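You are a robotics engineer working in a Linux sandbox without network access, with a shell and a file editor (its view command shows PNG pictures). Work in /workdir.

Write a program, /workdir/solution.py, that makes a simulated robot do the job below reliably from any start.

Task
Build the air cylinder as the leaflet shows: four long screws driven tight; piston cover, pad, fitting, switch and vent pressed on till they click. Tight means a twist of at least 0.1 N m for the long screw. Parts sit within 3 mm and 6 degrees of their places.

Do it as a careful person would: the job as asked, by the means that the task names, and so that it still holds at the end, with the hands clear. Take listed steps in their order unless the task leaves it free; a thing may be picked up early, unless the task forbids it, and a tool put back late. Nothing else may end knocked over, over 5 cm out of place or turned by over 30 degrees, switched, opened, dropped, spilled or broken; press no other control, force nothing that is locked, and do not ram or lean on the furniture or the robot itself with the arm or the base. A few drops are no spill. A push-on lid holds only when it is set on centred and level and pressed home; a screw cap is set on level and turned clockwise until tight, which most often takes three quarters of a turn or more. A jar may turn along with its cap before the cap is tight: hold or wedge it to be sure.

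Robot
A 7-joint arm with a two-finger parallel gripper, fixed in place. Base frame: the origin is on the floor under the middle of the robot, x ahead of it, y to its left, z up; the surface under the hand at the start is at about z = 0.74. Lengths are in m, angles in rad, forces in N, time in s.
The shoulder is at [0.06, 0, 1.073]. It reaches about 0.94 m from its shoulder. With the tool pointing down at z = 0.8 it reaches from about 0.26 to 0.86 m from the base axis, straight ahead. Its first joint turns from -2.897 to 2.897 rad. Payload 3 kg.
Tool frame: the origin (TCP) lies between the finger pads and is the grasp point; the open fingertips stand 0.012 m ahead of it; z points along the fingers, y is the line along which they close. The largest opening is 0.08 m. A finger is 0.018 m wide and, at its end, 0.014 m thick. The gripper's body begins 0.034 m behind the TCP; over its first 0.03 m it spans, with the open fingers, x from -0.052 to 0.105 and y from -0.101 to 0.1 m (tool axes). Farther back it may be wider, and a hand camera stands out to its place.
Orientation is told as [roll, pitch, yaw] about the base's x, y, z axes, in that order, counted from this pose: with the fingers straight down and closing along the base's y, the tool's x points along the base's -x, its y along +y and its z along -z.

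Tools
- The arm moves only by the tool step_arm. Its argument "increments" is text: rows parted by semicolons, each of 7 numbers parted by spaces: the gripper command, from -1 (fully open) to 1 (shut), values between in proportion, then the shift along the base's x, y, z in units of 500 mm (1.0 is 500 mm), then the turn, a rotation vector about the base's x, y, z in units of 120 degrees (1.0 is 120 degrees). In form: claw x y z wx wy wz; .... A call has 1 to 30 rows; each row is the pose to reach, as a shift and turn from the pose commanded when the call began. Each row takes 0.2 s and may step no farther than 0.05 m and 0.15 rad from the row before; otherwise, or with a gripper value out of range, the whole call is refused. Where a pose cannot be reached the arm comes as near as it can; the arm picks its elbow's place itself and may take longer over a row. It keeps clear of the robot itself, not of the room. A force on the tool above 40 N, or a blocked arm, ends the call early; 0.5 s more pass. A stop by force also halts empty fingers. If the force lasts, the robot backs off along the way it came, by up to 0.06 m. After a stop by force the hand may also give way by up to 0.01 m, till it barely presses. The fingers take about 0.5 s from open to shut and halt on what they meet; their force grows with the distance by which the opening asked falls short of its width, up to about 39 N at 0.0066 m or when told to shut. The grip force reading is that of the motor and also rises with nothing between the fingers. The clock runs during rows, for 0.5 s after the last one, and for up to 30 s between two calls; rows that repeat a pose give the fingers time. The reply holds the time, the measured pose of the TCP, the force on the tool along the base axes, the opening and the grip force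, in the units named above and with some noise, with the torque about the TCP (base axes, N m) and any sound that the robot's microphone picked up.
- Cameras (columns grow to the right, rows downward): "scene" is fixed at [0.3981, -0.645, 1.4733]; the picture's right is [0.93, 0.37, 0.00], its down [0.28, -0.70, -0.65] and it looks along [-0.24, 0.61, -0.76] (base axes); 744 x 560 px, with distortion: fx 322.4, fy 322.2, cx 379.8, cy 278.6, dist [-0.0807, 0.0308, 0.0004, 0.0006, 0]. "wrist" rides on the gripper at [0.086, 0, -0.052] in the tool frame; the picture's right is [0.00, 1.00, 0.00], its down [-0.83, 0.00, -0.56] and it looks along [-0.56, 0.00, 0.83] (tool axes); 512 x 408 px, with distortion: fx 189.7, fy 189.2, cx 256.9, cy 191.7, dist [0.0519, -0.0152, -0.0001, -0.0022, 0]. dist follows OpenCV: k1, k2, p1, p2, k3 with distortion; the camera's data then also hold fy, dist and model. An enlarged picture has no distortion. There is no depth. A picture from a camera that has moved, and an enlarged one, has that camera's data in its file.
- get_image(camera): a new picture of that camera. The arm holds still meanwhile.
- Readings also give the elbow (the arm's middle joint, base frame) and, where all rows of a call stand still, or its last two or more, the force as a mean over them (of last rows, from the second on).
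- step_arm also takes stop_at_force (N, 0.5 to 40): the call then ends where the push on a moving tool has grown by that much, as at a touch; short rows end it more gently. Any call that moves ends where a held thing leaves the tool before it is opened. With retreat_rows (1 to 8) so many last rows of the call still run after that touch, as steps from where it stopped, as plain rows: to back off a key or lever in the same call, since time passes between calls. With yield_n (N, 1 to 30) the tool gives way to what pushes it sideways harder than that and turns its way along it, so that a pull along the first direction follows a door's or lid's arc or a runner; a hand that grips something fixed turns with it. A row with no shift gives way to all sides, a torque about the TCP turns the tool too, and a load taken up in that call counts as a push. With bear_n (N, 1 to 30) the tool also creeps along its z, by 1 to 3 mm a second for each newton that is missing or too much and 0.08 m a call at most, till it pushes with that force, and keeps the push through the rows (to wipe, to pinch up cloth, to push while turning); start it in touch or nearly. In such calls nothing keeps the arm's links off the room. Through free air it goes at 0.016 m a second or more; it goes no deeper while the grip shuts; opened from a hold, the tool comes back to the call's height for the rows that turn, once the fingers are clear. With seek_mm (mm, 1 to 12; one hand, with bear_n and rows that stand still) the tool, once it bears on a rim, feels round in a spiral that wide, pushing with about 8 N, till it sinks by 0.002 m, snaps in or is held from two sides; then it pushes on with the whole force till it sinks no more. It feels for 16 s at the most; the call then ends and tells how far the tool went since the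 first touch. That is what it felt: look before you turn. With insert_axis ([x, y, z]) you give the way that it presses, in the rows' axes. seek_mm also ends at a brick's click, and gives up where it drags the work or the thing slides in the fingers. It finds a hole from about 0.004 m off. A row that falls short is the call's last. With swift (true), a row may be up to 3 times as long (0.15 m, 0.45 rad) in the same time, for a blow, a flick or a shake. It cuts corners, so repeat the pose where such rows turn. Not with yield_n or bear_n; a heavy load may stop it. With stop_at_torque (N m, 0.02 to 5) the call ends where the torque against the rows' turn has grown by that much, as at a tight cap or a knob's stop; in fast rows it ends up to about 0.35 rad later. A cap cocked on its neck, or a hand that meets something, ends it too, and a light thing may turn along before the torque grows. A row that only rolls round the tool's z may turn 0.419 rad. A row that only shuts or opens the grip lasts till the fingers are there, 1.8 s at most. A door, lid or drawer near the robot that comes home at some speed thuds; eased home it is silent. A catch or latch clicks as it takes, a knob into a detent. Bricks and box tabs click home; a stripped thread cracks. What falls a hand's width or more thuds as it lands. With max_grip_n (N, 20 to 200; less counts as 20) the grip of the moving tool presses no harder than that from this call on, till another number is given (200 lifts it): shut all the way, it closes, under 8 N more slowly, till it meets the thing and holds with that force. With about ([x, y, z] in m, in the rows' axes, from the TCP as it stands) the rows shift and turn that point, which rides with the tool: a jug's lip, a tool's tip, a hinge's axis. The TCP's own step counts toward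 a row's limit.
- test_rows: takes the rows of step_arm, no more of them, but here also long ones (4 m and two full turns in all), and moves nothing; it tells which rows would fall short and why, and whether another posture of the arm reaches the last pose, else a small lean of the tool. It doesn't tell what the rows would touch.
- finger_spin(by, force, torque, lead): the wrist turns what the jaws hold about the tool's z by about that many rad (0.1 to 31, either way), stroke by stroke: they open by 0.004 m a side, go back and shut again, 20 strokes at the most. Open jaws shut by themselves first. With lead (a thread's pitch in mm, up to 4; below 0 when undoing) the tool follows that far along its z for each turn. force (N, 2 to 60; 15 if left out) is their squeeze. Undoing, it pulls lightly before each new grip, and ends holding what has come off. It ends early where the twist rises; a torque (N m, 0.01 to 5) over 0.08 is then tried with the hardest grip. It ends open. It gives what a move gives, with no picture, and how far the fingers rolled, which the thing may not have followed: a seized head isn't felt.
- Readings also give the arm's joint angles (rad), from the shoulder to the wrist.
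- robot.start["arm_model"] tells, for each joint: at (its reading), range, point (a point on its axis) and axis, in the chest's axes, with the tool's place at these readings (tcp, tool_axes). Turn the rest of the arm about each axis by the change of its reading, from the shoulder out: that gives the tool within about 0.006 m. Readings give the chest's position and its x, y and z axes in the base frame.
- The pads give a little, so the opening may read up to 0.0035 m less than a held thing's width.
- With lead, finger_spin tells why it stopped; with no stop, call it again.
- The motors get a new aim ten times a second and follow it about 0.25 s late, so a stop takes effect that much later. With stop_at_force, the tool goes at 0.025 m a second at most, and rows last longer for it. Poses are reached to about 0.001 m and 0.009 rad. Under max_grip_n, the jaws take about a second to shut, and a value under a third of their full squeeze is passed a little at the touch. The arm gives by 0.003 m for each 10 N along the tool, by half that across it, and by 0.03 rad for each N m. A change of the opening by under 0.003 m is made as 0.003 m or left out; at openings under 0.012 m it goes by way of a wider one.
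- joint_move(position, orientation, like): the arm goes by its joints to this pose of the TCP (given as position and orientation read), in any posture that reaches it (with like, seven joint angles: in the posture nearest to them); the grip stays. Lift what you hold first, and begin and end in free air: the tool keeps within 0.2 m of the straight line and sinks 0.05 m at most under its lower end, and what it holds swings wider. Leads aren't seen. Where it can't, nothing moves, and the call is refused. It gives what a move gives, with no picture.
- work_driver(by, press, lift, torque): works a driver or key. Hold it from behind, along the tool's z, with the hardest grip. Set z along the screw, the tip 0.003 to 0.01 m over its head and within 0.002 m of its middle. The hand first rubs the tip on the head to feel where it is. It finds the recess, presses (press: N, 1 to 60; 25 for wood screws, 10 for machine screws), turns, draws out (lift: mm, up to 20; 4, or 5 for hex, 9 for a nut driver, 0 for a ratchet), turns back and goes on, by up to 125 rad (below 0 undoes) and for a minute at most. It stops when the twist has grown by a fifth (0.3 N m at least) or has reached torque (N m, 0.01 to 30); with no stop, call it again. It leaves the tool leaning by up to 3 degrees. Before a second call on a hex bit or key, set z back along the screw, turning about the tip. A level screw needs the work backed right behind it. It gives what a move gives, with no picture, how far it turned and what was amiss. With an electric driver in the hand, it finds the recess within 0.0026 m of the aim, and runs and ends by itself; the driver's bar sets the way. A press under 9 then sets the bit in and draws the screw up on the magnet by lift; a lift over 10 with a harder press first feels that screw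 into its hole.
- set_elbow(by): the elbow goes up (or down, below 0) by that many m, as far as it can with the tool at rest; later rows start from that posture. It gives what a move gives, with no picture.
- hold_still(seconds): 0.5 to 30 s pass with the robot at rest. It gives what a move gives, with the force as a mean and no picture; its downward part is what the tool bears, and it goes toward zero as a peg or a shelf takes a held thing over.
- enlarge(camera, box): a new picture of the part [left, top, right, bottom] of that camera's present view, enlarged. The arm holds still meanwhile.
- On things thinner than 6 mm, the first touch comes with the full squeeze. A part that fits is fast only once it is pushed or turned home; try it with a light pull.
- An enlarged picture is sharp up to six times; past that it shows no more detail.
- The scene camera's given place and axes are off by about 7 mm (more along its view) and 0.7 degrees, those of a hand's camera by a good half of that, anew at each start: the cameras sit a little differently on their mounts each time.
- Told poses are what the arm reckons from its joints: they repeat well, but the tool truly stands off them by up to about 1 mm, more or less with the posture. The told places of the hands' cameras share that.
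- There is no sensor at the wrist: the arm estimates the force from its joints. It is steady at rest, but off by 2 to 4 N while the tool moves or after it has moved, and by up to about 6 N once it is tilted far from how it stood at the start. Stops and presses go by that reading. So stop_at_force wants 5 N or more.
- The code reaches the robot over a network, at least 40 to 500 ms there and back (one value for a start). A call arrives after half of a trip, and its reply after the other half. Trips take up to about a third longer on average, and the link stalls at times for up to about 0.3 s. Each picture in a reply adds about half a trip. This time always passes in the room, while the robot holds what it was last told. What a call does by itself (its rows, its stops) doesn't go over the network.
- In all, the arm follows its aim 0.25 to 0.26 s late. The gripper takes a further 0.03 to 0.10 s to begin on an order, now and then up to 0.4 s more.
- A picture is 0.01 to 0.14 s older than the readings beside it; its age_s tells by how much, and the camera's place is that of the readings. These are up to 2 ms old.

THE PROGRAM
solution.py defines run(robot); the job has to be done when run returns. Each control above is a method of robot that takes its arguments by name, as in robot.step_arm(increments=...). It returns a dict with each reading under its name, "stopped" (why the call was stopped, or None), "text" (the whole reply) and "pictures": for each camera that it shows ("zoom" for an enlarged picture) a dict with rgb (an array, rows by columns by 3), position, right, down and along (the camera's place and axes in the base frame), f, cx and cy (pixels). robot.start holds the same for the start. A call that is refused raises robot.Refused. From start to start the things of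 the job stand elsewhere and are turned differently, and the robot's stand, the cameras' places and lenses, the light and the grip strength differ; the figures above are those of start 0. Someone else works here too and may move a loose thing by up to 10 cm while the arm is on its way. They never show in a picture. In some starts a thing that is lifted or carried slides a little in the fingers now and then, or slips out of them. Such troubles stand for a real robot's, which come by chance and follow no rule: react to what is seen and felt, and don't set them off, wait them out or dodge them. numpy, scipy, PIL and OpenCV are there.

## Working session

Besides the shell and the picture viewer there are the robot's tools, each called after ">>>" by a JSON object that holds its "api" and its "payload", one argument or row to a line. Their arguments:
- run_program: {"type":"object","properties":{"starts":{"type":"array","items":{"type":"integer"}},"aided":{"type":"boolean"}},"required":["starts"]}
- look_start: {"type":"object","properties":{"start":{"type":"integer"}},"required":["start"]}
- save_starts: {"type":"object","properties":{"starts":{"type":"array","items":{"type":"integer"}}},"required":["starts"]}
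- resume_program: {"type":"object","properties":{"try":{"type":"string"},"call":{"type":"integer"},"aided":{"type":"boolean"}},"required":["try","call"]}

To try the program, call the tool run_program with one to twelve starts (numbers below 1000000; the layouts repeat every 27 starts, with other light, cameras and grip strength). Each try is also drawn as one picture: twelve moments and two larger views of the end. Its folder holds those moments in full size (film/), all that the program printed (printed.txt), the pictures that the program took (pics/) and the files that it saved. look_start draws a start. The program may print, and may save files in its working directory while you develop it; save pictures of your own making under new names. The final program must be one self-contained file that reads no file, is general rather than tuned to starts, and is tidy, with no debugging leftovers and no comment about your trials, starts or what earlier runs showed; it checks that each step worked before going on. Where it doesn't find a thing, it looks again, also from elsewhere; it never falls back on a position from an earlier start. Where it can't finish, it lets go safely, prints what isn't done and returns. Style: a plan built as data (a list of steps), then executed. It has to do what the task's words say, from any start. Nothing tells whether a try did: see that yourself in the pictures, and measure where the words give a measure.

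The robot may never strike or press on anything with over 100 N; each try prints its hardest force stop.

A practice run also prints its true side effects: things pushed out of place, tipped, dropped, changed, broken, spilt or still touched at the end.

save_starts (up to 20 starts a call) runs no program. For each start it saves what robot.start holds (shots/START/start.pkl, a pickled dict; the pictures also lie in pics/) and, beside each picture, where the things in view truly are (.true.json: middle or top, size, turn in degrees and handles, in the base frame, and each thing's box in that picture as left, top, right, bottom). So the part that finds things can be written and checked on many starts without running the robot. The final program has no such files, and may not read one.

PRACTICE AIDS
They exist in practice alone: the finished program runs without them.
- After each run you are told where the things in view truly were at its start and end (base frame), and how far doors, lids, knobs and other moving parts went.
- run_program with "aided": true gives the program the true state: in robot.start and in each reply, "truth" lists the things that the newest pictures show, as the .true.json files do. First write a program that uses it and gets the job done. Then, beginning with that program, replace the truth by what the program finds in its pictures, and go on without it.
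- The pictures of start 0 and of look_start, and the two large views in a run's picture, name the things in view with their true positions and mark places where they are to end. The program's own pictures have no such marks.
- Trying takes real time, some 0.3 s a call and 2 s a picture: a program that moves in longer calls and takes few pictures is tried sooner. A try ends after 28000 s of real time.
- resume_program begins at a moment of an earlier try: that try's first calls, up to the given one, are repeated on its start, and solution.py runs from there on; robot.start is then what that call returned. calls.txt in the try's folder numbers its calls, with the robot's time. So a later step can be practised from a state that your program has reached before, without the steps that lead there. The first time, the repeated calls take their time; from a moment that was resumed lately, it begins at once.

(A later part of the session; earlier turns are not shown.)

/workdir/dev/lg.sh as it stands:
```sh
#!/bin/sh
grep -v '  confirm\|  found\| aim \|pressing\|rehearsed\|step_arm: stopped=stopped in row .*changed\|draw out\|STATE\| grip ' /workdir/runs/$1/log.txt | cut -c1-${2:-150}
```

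>>> {"api": "run_program", "payload": {
  "starts": [204,205,206,207,208,209,210,211,212,213,214,215]
}}

```text
start 204: the program ran to its end; ended at 821 s after 489 calls; force stops 0; side effects: none; picture: runs/037_start204/film.png
truly, at the start (base frame, m): piston rod middle [0.632, 0.377, 0.818], turned 98.0 degrees; piston seal middle [0.366, 0.365, 0.744], turned 53.0 degrees; magnet ring middle [0.426, 0.193, 0.744], turned -87.0 degrees; piston seal middle [0.324, 0.3, 0.744], turned -124.0 degrees; return spring middle [0.465, 0.545, 0.76], turned 47.0 degrees; bumper ring middle [0.275, 0.446, 0.744], turned 176.0 degrees; barrel gasket middle [0.462, 0.286, 0.758], turned -57.0 degrees; cylinder barrel middle [0.722, 0.281, 0.79], turned 104.0 degrees; front cap middle [0.489, 0.145, 0.752], turned 36.0 degrees; rod bush middle [0.742, -0.002, 0.751], turned -130.0 degrees; wiper ring middle [0.62, 0.084, 0.744], turned -104.0 degrees; piston cover middle [0.54, 0.504, 0.744], turned 106.0 degrees; stopper pad middle [0.737, -0.11, 0.751], turned -102.0 degrees; air fitting middle [0.337, 0.424, 0.748], turned 54.0 degrees; vent filter middle [0.567, 0.38, 0.748], turned -96.0 degrees; piston switch middle [0.506, 0.399, 0.775], turned -45.0 degrees
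truly, at the end (base frame, m): barrel gasket middle [0.612, 0.215, 0.776], turned -27.0 degrees; cylinder barrel middle [0.612, 0.216, 0.828], turned 89.0 degrees; front cap middle [0.623, 0.226, 0.884], turned -45.0 degrees; rod bush middle [0.612, 0.215, 0.89], turned -73.0 degrees; wiper ring middle [0.612, 0.215, 0.905], turned -123.0 degrees; stopper pad middle [0.612, 0.215, 0.93], turned -61.0 degrees; air fitting middle [0.648, 0.179, 0.781], turned -104.0 degrees; vent filter middle [0.644, 0.248, 0.906], turned 103.0 degrees; piston switch middle [0.576, 0.251, 0.787], turned -45.0 degrees; long screw middle [0.582, 0.216, 0.833], turned -74.0 degrees; long screw middle [0.612, 0.245, 0.833], turned -21.0 degrees; long screw middle [0.612, 0.186, 0.833], turned -12.0 degrees; long screw middle [0.641, 0.216, 0.833], turned -65.0 degrees; leaflet middle [0.771, 0.49, 0.873], turned -42.0 degrees; gasket rest middle [0.462, 0.286, 0.748], turned -57.0 degrees; electric cross screwdriver middle [0.954, 0.16, 0.899], turned -75.0 degrees
real 1982 s {'joint_move': [63.0, 254.0], 'enlarge': [123.0, 218.0], 'step_arm': [303.0, 1105.0]} cpu 154

start 205: the program ran to its end; ended at 1070 s after 529 calls; force stops 0; side effects: none; picture: runs/037_start205/film.png
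truly, at the start (base frame, m): piston rod middle [0.183, 0.658, 0.818], turned 30.0 degrees; piston seal middle [0.516, 0.493, 0.744], turned 154.0 degrees; magnet ring middle [0.424, 0.226, 0.744], turned -76.0 degrees; piston seal middle [0.271, 0.77, 0.744], turned 102.0 degrees; return spring middle [0.402, 0.592, 0.76], turned -93.0 degrees; bumper ring middle [0.405, 0.333, 0.744], turned -142.0 degrees; barrel gasket middle [0.371, 0.398, 0.758], turned -39.0 degrees; cylinder barrel middle [0.679, 0.257, 0.79], turned 116.0 degrees; front cap middle [0.632, 0.405, 0.752], turned 16.0 degrees; rod bush middle [0.615, 0.105, 0.751], turned -152.0 degrees; wiper ring middle [0.519, 0.242, 0.744], turned -180.0 degrees; piston cover middle [0.491, 0.569, 0.744], turned 141.0 degrees; stopper pad middle [0.788, -0.037, 0.751], turned 34.0 degrees; air fitting middle [0.147, 0.494, 0.748], turned 85.0 degrees; vent filter middle [0.452, 0.284, 0.748], turned 98.0 degrees; piston switch middle [0.345, 0.498, 0.775], turned -54.0 degrees
truly, at the end (base frame, m): barrel gasket middle [0.541, 0.357, 0.776], turned -61.0 degrees; cylinder barrel middle [0.541, 0.357, 0.828], turned 109.0 degrees; front cap middle [0.552, 0.368, 0.884], turned -45.0 degrees; rod bush middle [0.541, 0.357, 0.89], turned -83.0 degrees; wiper ring middle [0.541, 0.357, 0.905], turned -173.0 degrees; stopper pad middle [0.541, 0.357, 0.93], turned 110.0 degrees; air fitting middle [0.578, 0.32, 0.781], turned -120.0 degrees; vent filter middle [0.574, 0.389, 0.906], turned 107.0 degrees; piston switch middle [0.506, 0.392, 0.787], turned 135.0 degrees; long screw middle [0.541, 0.387, 0.833], turned -31.0 degrees; long screw middle [0.571, 0.357, 0.833], turned -99.0 degrees; long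 screw middle [0.541, 0.327, 0.833], turned -31.0 degrees; long screw middle [0.511, 0.357, 0.833], turned -101.0 degrees; electric cross screwdriver middle [0.83, 0.224, 0.899], turned -61.0 degrees; leaflet middle [0.671, 0.636, 0.873], turned -47.0 degrees; cap rest middle [0.605, 0.187, 0.746], turned -45.0 degrees
real 2237 s {'joint_move': [68.0, 274.0], 'enlarge': [132.0, 252.0], 'step_arm': [329.0, 1248.0]} cpu 204

start 206: the program ran to its end; ended at 1019 s after 513 calls; force stops 0; side effects: none; picture: runs/037_start206/film.png
truly, at the start (base frame, m): piston rod middle [0.523, 0.578, 0.818], turned 152.0 degrees; piston seal middle [0.666, 0.405, 0.744], turned 73.0 degrees; magnet ring middle [0.395, 0.456, 0.744], turned -155.0 degrees; piston seal middle [0.251, 0.687, 0.744], turned -116.0 degrees; return spring middle [0.512, 0.657, 0.76], turned 63.0 degrees; bumper ring middle [0.342, 0.522, 0.744], turned -110.0 degrees; barrel gasket middle [0.348, 0.382, 0.758], turned -34.0 degrees; cylinder barrel middle [0.593, 0.49, 0.79], turned 53.0 degrees; front cap middle [0.681, 0.231, 0.752], turned 48.0 degrees; rod bush middle [0.504, 0.258, 0.751], turned -39.0 degrees; wiper ring middle [0.721, 0.29, 0.744], turned -172.0 degrees; piston cover middle [0.422, 0.335, 0.744], turned -18.0 degrees; stopper pad middle [0.855, -0.07, 0.751], turned -69.0 degrees; air fitting middle [0.274, 0.448, 0.748], turned 17.0 degrees; vent filter middle [0.672, 0.324, 0.748], turned -43.0 degrees; piston switch middle [0.467, 0.525, 0.775], turned -44.0 degrees
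truly, at the end (base frame, m): cylinder barrel middle [0.577, 0.322, 0.828], turned 41.0 degrees; front cap middle [0.587, 0.333, 0.884], turned -45.0 degrees; rod bush middle [0.576, 0.322, 0.89], turned -40.0 degrees; wiper ring middle [0.576, 0.322, 0.905], turned 164.0 degrees; stopper pad middle [0.576, 0.322, 0.93], turned 116.0 degrees; air fitting middle [0.613, 0.285, 0.781], turned -105.0 degrees; vent filter middle [0.609, 0.354, 0.906], turned 103.0 degrees; piston switch middle [0.541, 0.357, 0.787], turned -46.0 degrees; long screw middle [0.576, 0.292, 0.833], turned -33.0 degrees; long screw middle [0.606, 0.322, 0.833], turned -91.0 degrees; long screw middle [0.547, 0.322, 0.833], turned -95.0 degrees; long screw middle [0.576, 0.351, 0.833], turned -55.0 degrees; electric cross screwdriver middle [0.815, 0.189, 0.899], turned -38.0 degrees; way bar (green end pushed in: it drives in; red: o middle [0.813, 0.185, 0.848], slid to 0.005 (shut -0.005, open 0.005); leaflet middle [0.774, 0.555, 0.873], turned -52.0 degrees; cap rest middle [0.64, 0.152, 0.746], turned -45.0 degrees
truly, parts that move: way bar (green end pushed in: it drives in; red: o slides from -5 (shut) to 5 (open) mm: 5 at the start, 5 to 5 on the way, 5 at the end
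real 2083 s {'joint_move': [67.0, 274.0], 'enlarge': [131.0, 251.0], 'step_arm': [315.0, 1131.0]} cpu 179

start 207: the program ran to its end; ended at 1227 s after 769 calls; force stops 0; side effects: none; picture: runs/037_start207/film.png
truly, at the start (base frame, m): piston rod middle [0.207, 0.455, 0.818], turned -21.0 degrees; piston seal middle [0.16, 0.562, 0.744], turned -164.0 degrees; magnet ring middle [0.398, 0.317, 0.744], turned 109.0 degrees; piston seal middle [0.193, 0.494, 0.744], turned 57.0 degrees; return spring middle [0.132, 0.62, 0.76], turned -54.0 degrees; bumper ring middle [0.23, 0.698, 0.744], turned -168.0 degrees; barrel gasket middle [0.349, 0.385, 0.758], turned -42.0 degrees; cylinder barrel middle [0.446, 0.269, 0.79], turned 136.0 degrees; front cap middle [0.637, 0.379, 0.755], turned -167.0 degrees; rod bush middle [0.629, 0.097, 0.751], turned 180.0 degrees; wiper ring middle [0.744, -0.004, 0.744], turned 145.0 degrees; piston cover middle [0.284, 0.427, 0.744], turned -141.0 degrees; stopper pad middle [0.886, 0.13, 0.751], turned 72.0 degrees; air fitting middle [0.405, 0.654, 0.748], turned 112.0 degrees; vent filter middle [0.257, 0.526, 0.748], turned 83.0 degrees; piston switch middle [0.379, 0.497, 0.775], turned -44.0 degrees
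truly, at the end (base frame, m): cylinder barrel middle [0.541, 0.356, 0.828], turned 134.0 degrees; front cap middle [0.552, 0.368, 0.884], turned -45.0 degrees; rod bush middle [0.541, 0.357, 0.89], turned -47.0 degrees; wiper ring middle [0.541, 0.357, 0.905], turned -107.0 degrees; stopper pad middle [0.541, 0.357, 0.93], turned 83.0 degrees; air fitting middle [0.578, 0.32, 0.781], turned -88.0 degrees; vent filter middle [0.573, 0.389, 0.906], turned 116.0 degrees; piston switch middle [0.506, 0.392, 0.787], turned -44.0 degrees; long screw middle [0.541, 0.327, 0.833], turned -34.0 degrees; long screw middle [0.571, 0.357, 0.833], turned -95.0 degrees; long screw middle [0.541, 0.387, 0.833], turned -42.0 degrees; long screw middle [0.511, 0.357, 0.833], turned -105.0 degrees; leaflet middle [0.756, 0.582, 0.873], turned -41.0 degrees; electric cross screwdriver middle [0.866, 0.264, 0.899], turned -39.0 degrees; cap rest middle [0.605, 0.187, 0.746], turned -45.0 degrees; gasket rest middle [0.349, 0.385, 0.748], turned -42.0 degrees
While trying to put the seal in its place: things about the seal are not where they were.
While trying to put the pad in its place: the pad has gone astray.
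While trying to put the pad in its place: the pad does not go in.
While trying to put the pad in its place: the pad does not go in.
real 3043 s {'joint_move': [93.0, 320.0], 'enlarge': [186.0, 289.0], 'step_arm': [490.0, 1942.0]} cpu 217

start 208: the program ran to its end; ended at 1149 s after 570 calls; force stops 0; side effects: none; picture: runs/037_start208/film.png
truly, at the start (base frame, m): piston rod middle [0.388, 0.412, 0.818], turned 35.0 degrees; piston seal middle [0.283, 0.512, 0.744], turned -11.0 degrees; magnet ring middle [0.563, 0.186, 0.744], turned -42.0 degrees; piston seal middle [0.729, 0.286, 0.744], turned 152.0 degrees; return spring middle [0.365, 0.486, 0.76], turned -65.0 degrees; bumper ring middle [0.325, 0.392, 0.744], turned 71.0 degrees; barrel gasket middle [0.436, 0.362, 0.758], turned -44.0 degrees; cylinder barrel middle [0.794, 0.183, 0.79], turned -149.0 degrees; front cap middle [0.532, 0.236, 0.755], turned 12.0 degrees; rod bush middle [0.657, -0.009, 0.751], turned -128.0 degrees; wiper ring middle [0.568, 0.114, 0.744], turned 142.0 degrees; piston cover middle [0.23, 0.569, 0.744], turned 27.0 degrees; stopper pad middle [0.866, -0.148, 0.751], turned 7.0 degrees; air fitting middle [0.725, 0.435, 0.748], turned 34.0 degrees; vent filter middle [0.658, 0.425, 0.748], turned -101.0 degrees; piston switch middle [0.54, 0.527, 0.775], turned -31.0 degrees
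truly, at the end (base frame, m): piston rod middle [0.612, 0.286, 0.852], turned 14.0 degrees; bumper ring middle [0.612, 0.287, 0.865], turned 44.0 degrees; cylinder barrel middle [0.612, 0.286, 0.828], turned -133.0 degrees; front cap middle [0.623, 0.297, 0.884], turned -46.0 degrees; rod bush middle [0.657, -0.009, 0.751], turned -128.0 degrees; wiper ring middle [0.568, 0.114, 0.744], turned 142.0 degrees; stopper pad middle [0.866, -0.148, 0.751], turned 7.0 degrees; air fitting middle [0.648, 0.249, 0.781], turned -103.0 degrees; vent filter middle [0.658, 0.425, 0.748], turned -101.0 degrees; piston switch middle [0.576, 0.322, 0.787], turned -44.0 degrees; long screw middle [0.582, 0.286, 0.839], turned -3.0 degrees; long screw middle [0.612, 0.316, 0.839], turned 29.0 degrees; long screw middle [0.612, 0.257, 0.839], turned 28.0 degrees; long screw middle [0.641, 0.286, 0.839], turned -7.0 degrees; way bar (green end pushed in: it drives in; red: o middle [0.726, 0.353, 0.761], slid to 0.005 (shut -0.005, open 0.005); electric cross screwdriver shaft middle [0.731, 0.3, 0.761], turned to 0.1 degrees (shut 0.0, open 360.0)
truly, parts that move: way bar (green end pushed in: it drives in; red: o slides from -5 (shut) to 5 (open) mm: 5 at the start, 5 to 5 on the way, 5 at the end; electric cross screwdriver shaft turns from 0 (shut) to 360 (open) degrees: 0.1 at the start, 0.1 to 0.1 on the way, 0.1 at the end
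While trying to put the seal in its place: things about the seal are not where they were.
While trying to drive a long screw tight: the electric driver has gone astray.
EXC 7, in run
    job.hold(DRIVER, seat)
    ~~~~~~~~^^^^^^^^^^^^^^
  File "solution.py", line 2527, in hold
    self.find(kind)
    ~~~~~~~~~^^^^^^
  File "solution.py", line 2494, in find
    raise DeadEnd(f"the {kind.name} is not to be seen")
<run_path>.DeadEnd: the electric driver is not to be seen

real 2440 s {'joint_move': [150.0, 615.0], 'enlarge': [199.0, 294.0], 'step_arm': [220.0, 617.0]} cpu 579

start 209: the program ran to its end; ended at 1322 s after 659 calls; force stops 0; side effects: none; picture: runs/037_start209/film.png
truly, at the start (base frame, m): piston rod middle [0.043, 0.673, 0.818], turned 12.0 degrees; piston seal middle [-0.245, 0.393, 0.744], turned 123.0 degrees; magnet ring middle [-0.021, 0.653, 0.744], turned -88.0 degrees; piston seal middle [-0.108, 0.727, 0.744], turned -62.0 degrees; return spring middle [0.069, 0.571, 0.76], turned 3.0 degrees; bumper ring middle [-0.049, 0.424, 0.744], turned -36.0 degrees; barrel gasket middle [0.093, 0.409, 0.758], turned -4.0 degrees; cylinder barrel middle [0.15, 0.655, 0.79], turned -3.0 degrees; front cap middle [0.229, 0.409, 0.752], turned -104.0 degrees; rod bush middle [0.387, 0.577, 0.751], turned -104.0 degrees; wiper ring middle [0.336, 0.446, 0.744], turned -11.0 degrees; piston cover middle [-0.119, 0.418, 0.744], turned -152.0 degrees; stopper pad middle [0.7, 0.399, 0.751], turned -105.0 degrees; air fitting middle [-0.259, 0.508, 0.748], turned -26.0 degrees; vent filter middle [0.116, 0.56, 0.748], turned 65.0 degrees; piston switch middle [-0.003, 0.547, 0.775], turned 1.0 degrees
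truly, at the end (base frame, m): piston rod middle [0.23, 0.535, 0.852], turned -5.0 degrees; cylinder barrel middle [0.23, 0.535, 0.828], turned -9.0 degrees; front cap middle [0.23, 0.55, 0.884], turned 0.0 degrees; rod bush middle [0.23, 0.535, 0.89], turned -73.0 degrees; wiper ring middle [0.23, 0.535, 0.905], turned 68.0 degrees; stopper pad middle [0.23, 0.535, 0.93], turned -47.0 degrees; air fitting middle [0.282, 0.535, 0.781], turned -63.0 degrees; vent filter middle [0.23, 0.581, 0.906], turned -139.0 degrees; piston switch middle [0.18, 0.535, 0.787], turned 180.0 degrees; long screw middle [0.209, 0.514, 0.833], turned -51.0 degrees; long screw middle [0.209, 0.556, 0.833], turned 17.0 degrees; long screw middle [0.251, 0.514, 0.833], turned 2.0 degrees; long screw middle [0.251, 0.556, 0.833], turned -25.0 degrees; leaflet middle [0.226, 0.847, 0.873], turned -2.0 degrees; electric cross screwdriver middle [0.532, 0.663, 0.899], turned -39.0 degrees; cap rest middle [0.395, 0.46, 0.746], turned 0.0 degrees
While trying to drive a long screw tight: things about the electric driver are not where they were.
While trying to drive a long screw tight: the electric driver has gone astray.
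While trying to drive a long screw tight: things about the electric driver are not where they were.
real 2839 s {'joint_move': [142.0, 589.0], 'enlarge': [208.0, 346.0], 'step_arm': [308.0, 1181.0]} cpu 428

start 210: the program ran to its end; ended at 978 s after 540 calls; force stops 0; side effects: none; picture: runs/037_start210/film.png
truly, at the start (base frame, m): piston rod middle [0.187, 0.349, 0.818], turned 84.0 degrees; piston seal middle [0.233, 0.523, 0.744], turned -163.0 degrees; magnet ring middle [0.281, 0.304, 0.744], turned -120.0 degrees; piston seal middle [0.668, 0.24, 0.744], turned 143.0 degrees; return spring middle [0.454, 0.262, 0.76], turned 67.0 degrees; bumper ring middle [0.546, 0.558, 0.744], turned 2.0 degrees; barrel gasket middle [0.389, 0.191, 0.758], turned -62.0 degrees; cylinder barrel middle [0.523, 0.298, 0.79], turned 93.0 degrees; front cap middle [0.535, 0.104, 0.755], turned 3.0 degrees; rod bush middle [0.728, 0.171, 0.751], turned -96.0 degrees; wiper ring middle [0.762, -0.208, 0.744], turned -88.0 degrees; piston cover middle [0.234, 0.415, 0.744], turned 110.0 degrees; stopper pad middle [0.672, -0.118, 0.751], turned -135.0 degrees; air fitting middle [0.447, 0.456, 0.748], turned -53.0 degrees; vent filter middle [0.328, 0.281, 0.748], turned 104.0 degrees; piston switch middle [0.432, 0.383, 0.775], turned -32.0 degrees
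truly, at the end (base frame, m): piston rod middle [0.577, 0.18, 0.852], turned 29.0 degrees; barrel gasket middle [0.576, 0.18, 0.776], turned -108.0 degrees; cylinder barrel middle [0.576, 0.18, 0.828], turned 59.0 degrees; front cap middle [0.587, 0.191, 0.884], turned -45.0 degrees; rod bush middle [0.576, 0.18, 0.89], turned -56.0 degrees; wiper ring middle [0.576, 0.18, 0.905], turned 56.0 degrees; stopper pad middle [0.577, 0.18, 0.93], turned -140.0 degrees; air fitting middle [0.613, 0.144, 0.781], turned -103.0 degrees; vent filter middle [0.609, 0.212, 0.906], turned -16.0 degrees; piston switch middle [0.541, 0.216, 0.787], turned -45.0 degrees; long screw middle [0.547, 0.18, 0.833], turned -106.0 degrees; long screw middle [0.606, 0.18, 0.833], turned -92.0 degrees; long screw middle [0.576, 0.151, 0.833], turned 10.0 degrees; long screw middle [0.576, 0.21, 0.833], turned -10.0 degrees; leaflet middle [0.763, 0.384, 0.873], turned -36.0 degrees; electric cross screwdriver middle [0.833, 0.005, 0.899], turned -32.0 degrees
While trying to put the seal in its place: things about the seal are not where they were.
real 2145 s {'joint_move': [73.0, 290.0], 'enlarge': [138.0, 238.0], 'step_arm': [329.0, 1120.0]} cpu 214

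start 211: the program ran to its end; ended at 849 s after 533 calls; force stops 0; side effects: none; picture: runs/037_start211/film.png
truly, at the start (base frame, m): piston rod middle [0.472, 0.421, 0.753], turned 52.0 degrees; piston seal middle [0.522, 0.072, 0.744], turned -66.0 degrees; magnet ring middle [0.638, 0.408, 0.744], turned 121.0 degrees; piston seal middle [0.144, 0.534, 0.744], turned 127.0 degrees; return spring middle [0.242, 0.518, 0.76], turned -37.0 degrees; bumper ring middle [0.515, 0.164, 0.744], turned 20.0 degrees; barrel gasket middle [0.445, 0.218, 0.758], turned -32.0 degrees; cylinder barrel middle [0.701, 0.33, 0.79], turned 115.0 degrees; front cap middle [0.585, 0.118, 0.753], turned 123.0 degrees; rod bush middle [0.725, 0.171, 0.751], turned -159.0 degrees; wiper ring middle [0.647, -0.03, 0.744], turned 56.0 degrees; piston cover middle [0.396, 0.643, 0.744], turned -66.0 degrees; stopper pad middle [0.932, -0.115, 0.751], turned -152.0 degrees; air fitting middle [0.164, 0.561, 0.748], turned 93.0 degrees; vent filter middle [0.618, 0.371, 0.748], turned -127.0 degrees; piston switch middle [0.419, 0.379, 0.775], turned -57.0 degrees
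truly, at the end (base frame, m): barrel gasket middle [0.577, 0.251, 0.776], turned -31.0 degrees; cylinder barrel middle [0.577, 0.251, 0.828], turned 114.0 degrees; front cap middle [0.587, 0.262, 0.884], turned -45.0 degrees; rod bush middle [0.576, 0.251, 0.89], turned -59.0 degrees; wiper ring middle [0.576, 0.251, 0.905], turned 74.0 degrees; stopper pad middle [0.576, 0.251, 0.93], turned -115.0 degrees; air fitting middle [0.613, 0.214, 0.781], turned -91.0 degrees; vent filter middle [0.618, 0.371, 0.748], turned -127.0 degrees; piston switch middle [0.541, 0.286, 0.787], turned 135.0 degrees; long screw middle [0.547, 0.251, 0.833], turned -93.0 degrees; long screw middle [0.576, 0.281, 0.833], turned -39.0 degrees; long screw middle [0.576, 0.221, 0.833], turned -29.0 degrees; long screw middle [0.606, 0.251, 0.833], turned -71.0 degrees; leaflet middle [0.698, 0.543, 0.873], turned -44.0 degrees; parts block middle [0.378, 0.442, 0.751], turned -57.0 degrees; gasket rest middle [0.445, 0.218, 0.748], turned -32.0 degrees
While trying to put the barrel in its place: the barrel has gone astray.
While trying to put the vent in its place: the hand cannot get at the vent.
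While trying to put the vent in its place: the hand cannot get at the vent.
While trying to put the vent in its place: the hand cannot get at the vent.
While trying to put the vent in its place: the hand cannot get at the vent.
While trying to put the vent in its place: the hand cannot get at the vent.
While trying to put the vent in its place: the hand cannot get at the vent.
While trying to put the vent in its place: the hand cannot get at the vent.
While trying to put the vent in its place: the hand cannot get at the vent.
While trying to put the vent in its place: the hand cannot get at the vent.
While trying to put the vent in its place: the hand cannot get at the vent.
EXC Traceback (most recent call last):
  File "solution.py", line 2644, in run
    job.do(step)
    ~~~~~~^^^^^^
  File "solution.py", line 2559, in do
    raise DeadEnd(f"could not {step}")
<run_path>.DeadEnd: could not put the vent in its place

real 2016 s {'joint_move': [84.0, 286.0], 'enlarge': [146.0, 227.0], 'step_arm': [303.0, 1037.0]} cpu 190

start 212: the program ran to its end; ended at 765 s after 501 calls; force stops 0; side effects: none; picture: runs/037_start212/film.png
truly, at the start (base frame, m): piston rod middle [0.243, 0.755, 0.818], turned -130.0 degrees; magnet ring middle [0.138, 0.576, 0.744], turned -126.0 degrees; piston seal middle [0.427, 0.591, 0.744], turned 167.0 degrees; return spring middle [0.216, 0.597, 0.76], turned 122.0 degrees; bumper ring middle [0.343, 0.724, 0.744], turned -38.0 degrees; barrel gasket middle [0.167, 0.469, 0.758], turned -45.0 degrees; cylinder barrel middle [0.263, 0.382, 0.79], turned 36.0 degrees; front cap middle [0.369, 0.283, 0.752], turned -153.0 degrees; rod bush middle [0.731, 0.094, 0.751], turned 124.0 degrees; wiper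 ring middle [0.535, 0.341, 0.744], turned -150.0 degrees; piston cover middle [0.102, 0.508, 0.744], turned -149.0 degrees; stopper pad middle [0.527, 0.164, 0.751], turned 76.0 degrees; air fitting middle [0.523, 0.502, 0.748], turned -63.0 degrees; vent filter middle [0.551, 0.457, 0.748], turned -48.0 degrees; piston switch middle [0.294, 0.612, 0.775], turned -45.0 degrees; long screw middle [0.588, 0.238, 0.815], turned -44.0 degrees
truly, at the end (base frame, m): piston rod middle [0.399, 0.428, 0.852], turned -162.0 degrees; cylinder barrel middle [0.399, 0.427, 0.828], turned 19.0 degrees; front cap middle [0.41, 0.439, 0.884], turned -45.0 degrees; rod bush middle [0.399, 0.428, 0.89], turned -163.0 degrees; wiper ring middle [0.399, 0.428, 0.905], turned -76.0 degrees; stopper pad middle [0.399, 0.428, 0.93], turned 101.0 degrees; air fitting middle [0.436, 0.391, 0.781], turned -74.0 degrees; vent filter middle [0.432, 0.46, 0.906], turned 8.0 degrees; piston switch middle [0.364, 0.463, 0.787], turned -45.0 degrees; long screw middle [0.429, 0.428, 0.833], turned -107.0 degrees; long screw middle [0.4, 0.457, 0.833], turned -25.0 degrees; long screw middle [0.4, 0.398, 0.833], turned -67.0 degrees; long screw middle [0.37, 0.428, 0.833], turned -85.0 degrees; leaflet middle [0.619, 0.658, 0.873], turned -49.0 degrees; electric cross screwdriver middle [0.708, 0.297, 0.899], turned -18.0 degrees; cap rest middle [0.463, 0.258, 0.746], turned -45.0 degrees
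While trying to put the seal in its place: the seal has gone astray.
real 1902 s {'joint_move': [64.0, 233.0], 'enlarge': [126.0, 196.0], 'step_arm': [310.0, 1054.0]} cpu 169

start 213: the program ran to its end; ended at 1068 s after 525 calls; force stops 0; side effects: none; picture: runs/037_start213/film.png
truly, at the start (base frame, m): piston rod middle [0.112, 0.529, 0.818], turned 97.0 degrees; piston seal middle [0.139, 0.602, 0.744], turned 85.0 degrees; magnet ring middle [-0.002, 0.667, 0.744], turned -158.0 degrees; piston seal middle [0.534, 0.492, 0.744], turned 134.0 degrees; return spring middle [0.294, 0.814, 0.76], turned 16.0 degrees; bumper ring middle [0.381, 0.573, 0.744], turned -60.0 degrees; barrel gasket middle [0.244, 0.429, 0.758], turned -44.0 degrees; cylinder barrel middle [0.519, 0.122, 0.79], turned 15.0 degrees; front cap middle [0.59, 0.356, 0.752], turned -35.0 degrees; rod bush middle [0.39, 0.271, 0.751], turned -16.0 degrees; wiper ring middle [0.736, 0.097, 0.744], turned -73.0 degrees; piston cover middle [0.222, 0.558, 0.744], turned -11.0 degrees; stopper pad middle [0.742, 0.02, 0.751], turned 39.0 degrees; air fitting middle [0.118, 0.74, 0.748], turned -90.0 degrees; vent filter middle [0.312, 0.325, 0.748], turned 157.0 degrees; piston switch middle [0.281, 0.621, 0.775], turned -43.0 degrees
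truly, at the end (base frame, m): piston rod middle [0.4, 0.428, 0.852], turned 56.0 degrees; cylinder barrel middle [0.4, 0.429, 0.828], turned 44.0 degrees; front cap middle [0.411, 0.439, 0.884], turned -46.0 degrees; rod bush middle [0.4, 0.428, 0.89], turned -105.0 degrees; wiper ring middle [0.4, 0.428, 0.905], turned -55.0 degrees; stopper pad middle [0.4, 0.428, 0.93], turned 83.0 degrees; air fitting middle [0.436, 0.391, 0.781], turned 30.0 degrees; vent filter middle [0.433, 0.46, 0.906], turned 0.0 degrees; piston switch middle [0.364, 0.463, 0.787], turned -45.0 degrees; long screw middle [0.429, 0.428, 0.833], turned -107.0 degrees; long screw middle [0.4, 0.398, 0.833], turned -43.0 degrees; long screw middle [0.4, 0.457, 0.833], turned -45.0 degrees; long screw middle [0.37, 0.428, 0.833], turned -84.0 degrees; leaflet middle [0.553, 0.706, 0.873], turned -39.0 degrees; gasket rest middle [0.244, 0.429, 0.748], turned -44.0 degrees; cap rest middle [0.463, 0.258, 0.746], turned -45.0 degrees
While trying to put the rod in its place: the rod has gone astray.
real 2209 s {'joint_move': [67.0, 272.0], 'enlarge': [133.0, 268.0], 'step_arm': [325.0, 1254.0]} cpu 170

start 214: the program ran to its end; ended at 775 s after 493 calls; force stops 0; side effects: none; picture: runs/037_start214/film.png
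truly, at the start (base frame, m): piston rod middle [0.399, 0.532, 0.818], turned 46.0 degrees; piston seal middle [0.151, 0.704, 0.744], turned 82.0 degrees; magnet ring middle [0.064, 0.621, 0.744], turned 152.0 degrees; piston seal middle [0.42, 0.762, 0.744], turned 36.0 degrees; return spring middle [0.178, 0.575, 0.76], turned 50.0 degrees; bumper ring middle [0.136, 0.628, 0.744], turned 140.0 degrees; barrel gasket middle [0.278, 0.455, 0.758], turned -19.0 degrees; cylinder barrel middle [0.342, 0.375, 0.79], turned 2.0 degrees; front cap middle [0.436, 0.342, 0.755], turned -56.0 degrees; rod bush middle [0.699, 0.038, 0.751], turned 15.0 degrees; wiper ring middle [0.576, 0.215, 0.744], turned 141.0 degrees; piston cover middle [0.199, 0.497, 0.744], turned 52.0 degrees; stopper pad middle [0.611, 0.342, 0.751], turned 135.0 degrees; air fitting middle [0.228, 0.636, 0.748], turned -39.0 degrees; vent filter middle [0.115, 0.55, 0.748], turned 16.0 degrees; piston switch middle [0.337, 0.648, 0.775], turned -45.0 degrees
truly, at the end (base frame, m): piston rod middle [0.47, 0.428, 0.852], turned 34.0 degrees; barrel gasket middle [0.471, 0.428, 0.776], turned -53.0 degrees; cylinder barrel middle [0.471, 0.428, 0.828], turned -6.0 degrees; front cap middle [0.481, 0.438, 0.884], turned -45.0 degrees; rod bush middle [0.47, 0.428, 0.89], turned 19.0 degrees; wiper ring middle [0.47, 0.428, 0.905], turned 66.0 degrees; stopper pad middle [0.47, 0.428, 0.93], turned 132.0 degrees; air fitting middle [0.507, 0.391, 0.781], turned -79.0 degrees; vent filter middle [0.503, 0.46, 0.906], turned 1.0 degrees; piston switch middle [0.435, 0.463, 0.787], turned -45.0 degrees; long screw middle [0.441, 0.428, 0.833], turned -100.0 degrees; long screw middle [0.47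, 0.457, 0.833], turned -40.0 degrees; long screw middle [0.5, 0.428, 0.833], turned -86.0 degrees; long screw middle [0.47, 0.398, 0.833], turned 22.0 degrees; leaflet middle [0.69, 0.605, 0.873], turned -44.0 degrees; electric cross screwdriver middle [0.769, 0.281, 0.899], turned -63.0 degrees
While trying to put the magnet in its place: the magnet has gone astray.
real 1907 s {'joint_move': [64.0, 241.0], 'enlarge': [127.0, 203.0], 'step_arm': [302.0, 1036.0]} cpu 158

start 215: the program ran to its end; ended at 924 s after 519 calls; force stops 0; side effects: none; picture: runs/037_start215/film.png
truly, at the start (base frame, m): piston rod middle [0.202, 0.729, 0.753], turned -17.0 degrees; piston seal middle [0.104, 0.456, 0.744], turned 7.0 degrees; magnet ring middle [-0.313, 0.487, 0.744], turned -63.0 degrees; piston seal middle [0.003, 0.732, 0.744], turned -13.0 degrees; return spring middle [0.048, 0.612, 0.76], turned -113.0 degrees; bumper ring middle [-0.317, 0.658, 0.744], turned 62.0 degrees; barrel gasket middle [0.019, 0.495, 0.758], turned 13.0 degrees; cylinder barrel middle [0.156, 0.747, 0.79], turned -163.0 degrees; front cap middle [0.236, 0.492, 0.755], turned -2.0 degrees; rod bush middle [0.373, 0.617, 0.751], turned 173.0 degrees; wiper ring middle [0.413, 0.432, 0.744], turned -158.0 degrees; piston cover middle [-0.113, 0.47, 0.744], turned -88.0 degrees; stopper pad middle [0.548, 0.479, 0.751], turned -145.0 degrees; air fitting middle [-0.203, 0.518, 0.748], turned 1.0 degrees; vent filter middle [-0.236, 0.609, 0.748], turned -10.0 degrees; piston switch middle [-0.025, 0.64, 0.775], turned 0.0 degrees
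truly, at the end (base frame, m): barrel gasket middle [0.18, 0.585, 0.776], turned -6.0 degrees; cylinder barrel middle [0.18, 0.585, 0.828], turned -155.0 degrees; front cap middle [0.18, 0.601, 0.884], turned 0.0 degrees; rod bush middle [0.179, 0.585, 0.89], turned 157.0 degrees; wiper ring middle [0.18, 0.585, 0.905], turned -97.0 degrees; stopper pad middle [0.18, 0.585, 0.93], turned -144.0 degrees; air fitting middle [0.232, 0.585, 0.781], turned 45.0 degrees; vent filter middle [0.18, 0.631, 0.906], turned 154.0 degrees; piston switch middle [0.13, 0.585, 0.787], turned -180.0 degrees; long screw middle [0.159, 0.564, 0.833], turned -37.0 degrees; long screw middle [0.159, 0.606, 0.833], turned 13.0 degrees; long screw middle [0.201, 0.564, 0.833], turned 14.0 degrees; long screw middle [0.201, 0.606, 0.833], turned -19.0 degrees; leaflet middle [0.201, 0.904, 0.873], turned 3.0 degrees; cap rest middle [0.345, 0.51, 0.746], turned 0.0 degrees; electric cross screwdriver middle [0.494, 0.741, 0.899], turned 5.0 degrees
While trying to put the seal in its place: things about the seal are not where they were.
real 2080 s {'joint_move': [68.0, 270.0], 'enlarge': [130.0, 233.0], 'step_arm': [321.0, 1136.0]} cpu 171
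```

```bash
cd /workdir; ls dev dev/src; wc -l dev/src/*; ls runs | tail -20; dev/lg.sh 037_start208 | tail -60
```

```text
dev:
a1.py
base.py
c1.py
c2.py
c3.py
c4.py
c5.py
c6.py
cal1.py
cal2.py
cal3.py
cal4.py
cal5.py
cal6.py
cfg.json
col1.py
d1.py
d2.py
d3.py
e1.py
e2.py
e3.py
e4.py
ed.py
eye4.pkl
f1.py
f2.py
f3.py
f3f.out
f4.py
final.sh
final_v1.py
found
h.py
hand.py
leaf.png
lg.sh
lib.py
m0.png
m12.png
m6.png
mk.sh
mont.py
p1.out
p1.py
p2.py
p3.py
rect.py
run.py
s1.py
s2.py
show.png
show.py
show2.png
src
src_bak1
src_bak2
src_bak3
src_draft
st.py
stitch.py
sv.py
t.py
t1.py
t2.py
t3.out
t3.py
t4.py
t5.py
t6.py
tr.py
v.py
vv.py
x1.py
x2.py
x3.py
x4.py

dev/src:
10_basics.py
20_shapes.py
30_models.py
40_sight.py
45_finding.py
50_arm.py
60_room.py
70_survey.py
80_grasp.py
85_untangle.py
90_skills.py
95_plan.py
   130 dev/src/10_basics.py
   195 dev/src/20_shapes.py
   211 dev/src/30_models.py
   227 dev/src/40_sight.py
   291 dev/src/45_finding.py
   221 dev/src/50_arm.py
   143 dev/src/60_room.py
   195 dev/src/70_survey.py
   204 dev/src/80_grasp.py
   153 dev/src/85_untangle.py
   282 dev/src/90_skills.py
   318 dev/src/95_plan.py
  2570 total
034_start170
034_start173
034_start175
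034_start185
034_start186
034_start187
035_start157
036_start185
037_start204
037_start205
037_start206
037_start207
037_start208
037_start209
037_start210
037_start211
037_start212
037_start213
037_start214
037_start215
 398.6 lowered short=-0.36 fall=50.30 force=[-0.40 0.20 0.00]
 401.0 locate spring score=0.51 off=[-0.52 0.12 -0.53] lean=0.96 yaw=0.00 shift=[-0.48 -0.25 -0.33] #39
 401.0 plan bumper cost=[0.03 1.50] fall=29.80 tilt=[0.00 -0.01]
 409.8   nearby bumper here=0.25 there=0.26 shift=[-0.77 -0.32 0.49]
 418.6   holds fits=[0.58 0.56 0.54 0.50 0.49 0.48]
 421.4   holds fits=[0.57 0.56 0.54 0.51 0.49 0.44]
 425.1 lowered short=-0.05 fall=29.80 force=[-0.20 0.60 0.70]
 427.4 locate bumper score=0.33 off=[0.27 0.25 0.42] lean=0.76 yaw=0.00 shift=[-0.60 -0.28 -0.65] #43
 427.4 plan barrel cost=[0.04 1.40] fall=26.36 tilt=[5.00 4.99]
 441.7   holds fits=[0.69 0.67 0.65 0.62 0.60 0.58]
 448.7   holds fits=[0.70 0.68 0.66 0.63 0.61 0.60]
 451.7 lowered short=-0.90 fall=26.36 force=[-1.30 0.50 -0.60]
 454.1 locate barrel score=0.63 off=[1.02 -0.36 0.67] lean=0.09 yaw=0.00 shift=[-0.39 0.01 -0.41] #47
 454.1 plan front cap cost=[0.42 0.68] fall=1.39 tilt=[25.00 24.99]
 470.1   holds fits=[0.58 0.56 0.55 0.52 0.46 0.48]
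 474.4   holds fits=[0.24 0.35 0.52 0.54 0.40 0.52]
 477.7 lowered short=-0.18 fall=1.39 force=[-0.90 0.70 -2.10]
 480.4 locate front cap score=0.70 off=[0.05 0.08 0.49] lean=0.11 yaw=-0.13 shift=[-0.26 -0.19 -0.23] #51
 480.4 plan long screw cost=[0.00 1.18] fall=19.10 tilt=[0.00 -0.01]
 497.9   holds fits=[0.59 0.57 0.52]
 499.9   holds fits=[0.64 0.62 0.57]
 506.5 lowered short=0.18 fall=19.10 force=[-1.30 0.30 -0.10]
 509.2 locate long screw score=0.75 off=[-0.00 -0.11 -0.12] lean=0.06 yaw=0.00 shift=[-0.02 -0.12 -0.79] #55
 509.2 plan long screw cost=[0.00 1.24] fall=19.10 tilt=[-0.00 -0.01]
 523.6   holds fits=[0.55 0.53 0.48]
 525.6   holds fits=[0.58 0.56 0.51]
 532.0 lowered short=0.08 fall=19.10 force=[0.20 0.70 2.20]
 534.4 locate long screw score=0.53 off=[-0.06 -0.09 -0.41] lean=0.76 yaw=0.00 shift=[0.35 -0.14 0.44] #59
 534.4 plan long screw cost=[0.02 1.25] fall=19.10 tilt=[-0.00 -0.01]
 550.7   holds fits=[0.61 0.59 0.54]
 552.8   holds fits=[0.61 0.59 0.55]
 559.4 lowered short=-0.77 fall=19.10 force=[-1.40 1.50 2.30]
 561.8 locate long screw score=0.73 off=[0.09 -0.20 -0.25] lean=0.11 yaw=0.00 shift=[-0.19 0.04 -0.73] #63
 561.8 plan long screw cost=[0.10 1.19] fall=19.57 tilt=[-5.00 -5.01]
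 579.4   holds fits=[0.70 0.68 0.64]
 581.4   holds fits=[0.65 0.63 0.58]
 587.8 lowered short=-0.60 fall=19.57 force=[0.40 0.40 1.40]
 590.4 locate long screw score=0.58 off=[-0.01 0.00 -0.21] lean=0.06 yaw=0.00 shift=[-0.49 -0.19 -0.62] #67
 595.6   nearby electric driver here=0.21 there=0.07 shift=[-4.13 68.32 -0.04]
 604.6    step_arm: stopped=None F=[0.90 -0.20 -4.00] out of reach, approached as far as the arm can=row 8 (row 8: the arm is stretched; short by 0.02
 604.6    REFUSED joint_move: it found no way there; nothing moved
 607.1    step_arm: stopped=stopped in row 7: the held thing left the tool; the commande F=[-0.30 0.10 -0.40] heard=thud
 607.1 TROUBLE the electric driver has gone astray 
1148.8 Traceback (most recent call last):
  File "solution.py", line 2644, in run
    job.do(step)
    ~~~~~~^^^^^^
  File "solution.py", line 2554, in do
    return step.run(self)
           ~~~~~~~~^^^^^^
  File "solution.py", line 2387, in run
    job.hold(DRIVER, seat)
    ~~~~~~~~^^^^^^^^^^^^^^
  File "solution.py", line 2527, in hold
    self.find(kind)
    ~~~~~~~~~^^^^^^
  File "solution.py", line 2494, in find
    raise DeadEnd(f"the {kind.name} is not to be seen")
<run_path>.DeadEnd: the electric driver is not to be seen
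```

```bash
cd /workdir; dev/lg.sh 037_start211 | tail -60
```

```text
 583.3   nearby electric driver here=0.25 there=0.26 shift=[-1.30 -1.61 0.32]
 591.7    step_arm: stopped=None F=[-0.70 1.40 -4.00] out of reach, approached as far as the arm can=row 8 (row 8: the arm is stretched; short by 0.03
 595.3   holds fits=[0.54 0.52 0.49 0.46 0.47 0.44]
 598.8   holds fits=[0.51 0.49 0.47 0.43 0.44 0.40]
 618.7    step_arm: stopped=None F=[0.30 3.60 7.40] the tool went since the first touch=[-0.0001, 0.0003, -0.007] heard=click
 622.1 driven tip=[-0.02 0.80 131.63]
 624.8   holds fits=[0.53 0.51 0.48 0.48 0.45 0.42]
 628.1   holds fits=[0.52 0.49 0.48 0.42 0.45 0.43]
 648.0    step_arm: stopped=None F=[-1.90 0.40 12.60] the tool went since the first touch=[-0.0003, 0.0007, -0.0069]
 650.2    step_arm: stopped=None F=[-1.50 1.50 16.20] heard=click
 653.6 driven tip=[0.15 1.67 131.69]
 657.3   holds fits=[0.50 0.48 0.47 0.40 0.44 0.40]
 660.7   holds fits=[0.52 0.51 0.47 0.45 0.44 0.41]
 670.8    step_arm: stopped=stopped in row 8: it sank and bears again, or is held from t F=[0.50 3.70 -1.80] the tool went since the first touch=[0.00
 673.4 driven tip=[-0.05 0.57 131.92]
 676.1   holds fits=[0.52 0.49 0.47 0.44 0.43 0.43]
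 679.3   holds fits=[0.52 0.52 0.50 0.45 0.45 0.42]
 693.1    step_arm: stopped=stopped in row 8: it sank and bears again, or is held from t F=[0.80 2.30 -2.40] the tool went since the first touch=[-0.0
 695.7 driven tip=[0.78 1.57 131.82]
 701.7   holds fits=[0.55 0.52 0.50 0.47 0.48 0.45]
 703.5   holds fits=[0.55 0.52 0.50 0.45 0.45 0.48]
 708.1 lowered short=0.03 fall=0.00 force=[1.00 1.40 -1.60]
 710.6   nearby electric driver here=0.25 there=0.05 shift=[75.73 -24.26 -0.31]
 710.6 plan bush cost=[0.79 0.92] fall=9.29 tilt=[10.00 10.01]
 726.5   holds fits=[0.57 0.55 0.53 0.51 0.49 0.49]
 729.5   holds fits=[0.57 0.55 0.53 0.50 0.48 0.48]
 733.4 lowered short=-0.09 fall=9.29 force=[0.40 1.70 1.50]
 736.1 locate bush score=0.55 off=[0.13 -0.25 1.21] lean=0.56 yaw=0.00 shift=[0.09 0.20 -0.27] #82
 736.1 plan wiper cost=[0.02 0.78] fall=5.62 tilt=[-5.00 -4.99]
 749.0   holds fits=[0.45 0.43 0.42 0.36 0.33 0.35]
 752.2   holds fits=[0.46 0.44 0.42 0.38 0.35 0.25]
 755.8 lowered short=0.18 fall=5.62 force=[-2.20 1.60 1.60]
 758.1 locate wiper score=0.38 off=[-0.34 -0.13 0.75] lean=0.34 yaw=0.00 shift=[0.43 0.32 -0.02] #86
 758.1 plan pad cost=[2.31 0.30] fall=6.06 tilt=[-30.00 -29.99]
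 777.2   holds fits=[0.47 0.45 0.44 0.49 0.49 0.45]
 779.6   holds fits=[0.50 0.52 0.49 0.55 0.54 0.53]
 783.9 lowered short=5.26 fall=6.06 force=[-0.30 2.80 7.80]
 789.7    step_arm: stopped=stopped in row 8: it sank and bears again, or is held from t F=[1.20 3.60 0.90] the tool went since the first touch=[0.002
 789.7 felt short=-5.44 aside=[4.57 -0.01 -5.44] force=[1.20 3.60 0.90]
 792.1 locate pad score=0.61 off=[0.32 0.05 -0.01] lean=0.25 yaw=0.00 shift=[-0.09 0.43 0.32] #90
 797.6 touch height=0.85 fall=0.00 force=[1.40 2.30 1.80]
 800.8    step_arm: stopped=None F=[-2.10 1.20 23.40] heard=snap
 806.7 TROUBLE the hand cannot get at the vent 
 811.4 TROUBLE the hand cannot get at the vent 
 815.8 TROUBLE the hand cannot get at the vent 
 820.2 TROUBLE the hand cannot get at the vent 
 825.4 TROUBLE the hand cannot get at the vent 
 830.7 TROUBLE the hand cannot get at the vent 
 835.2 TROUBLE the hand cannot get at the vent 
 839.7 TROUBLE the hand cannot get at the vent 
 844.4 TROUBLE the hand cannot get at the vent 
 848.8 TROUBLE the hand cannot get at the vent 
 848.8 Traceback (most recent call last):
  File "solution.py", line 2644, in run
    job.do(step)
    ~~~~~~^^^^^^
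  File "solution.py", line 2559, in do
    raise DeadEnd(f"could not {step}")
<run_path>.DeadEnd: could not put the vent in its place
```

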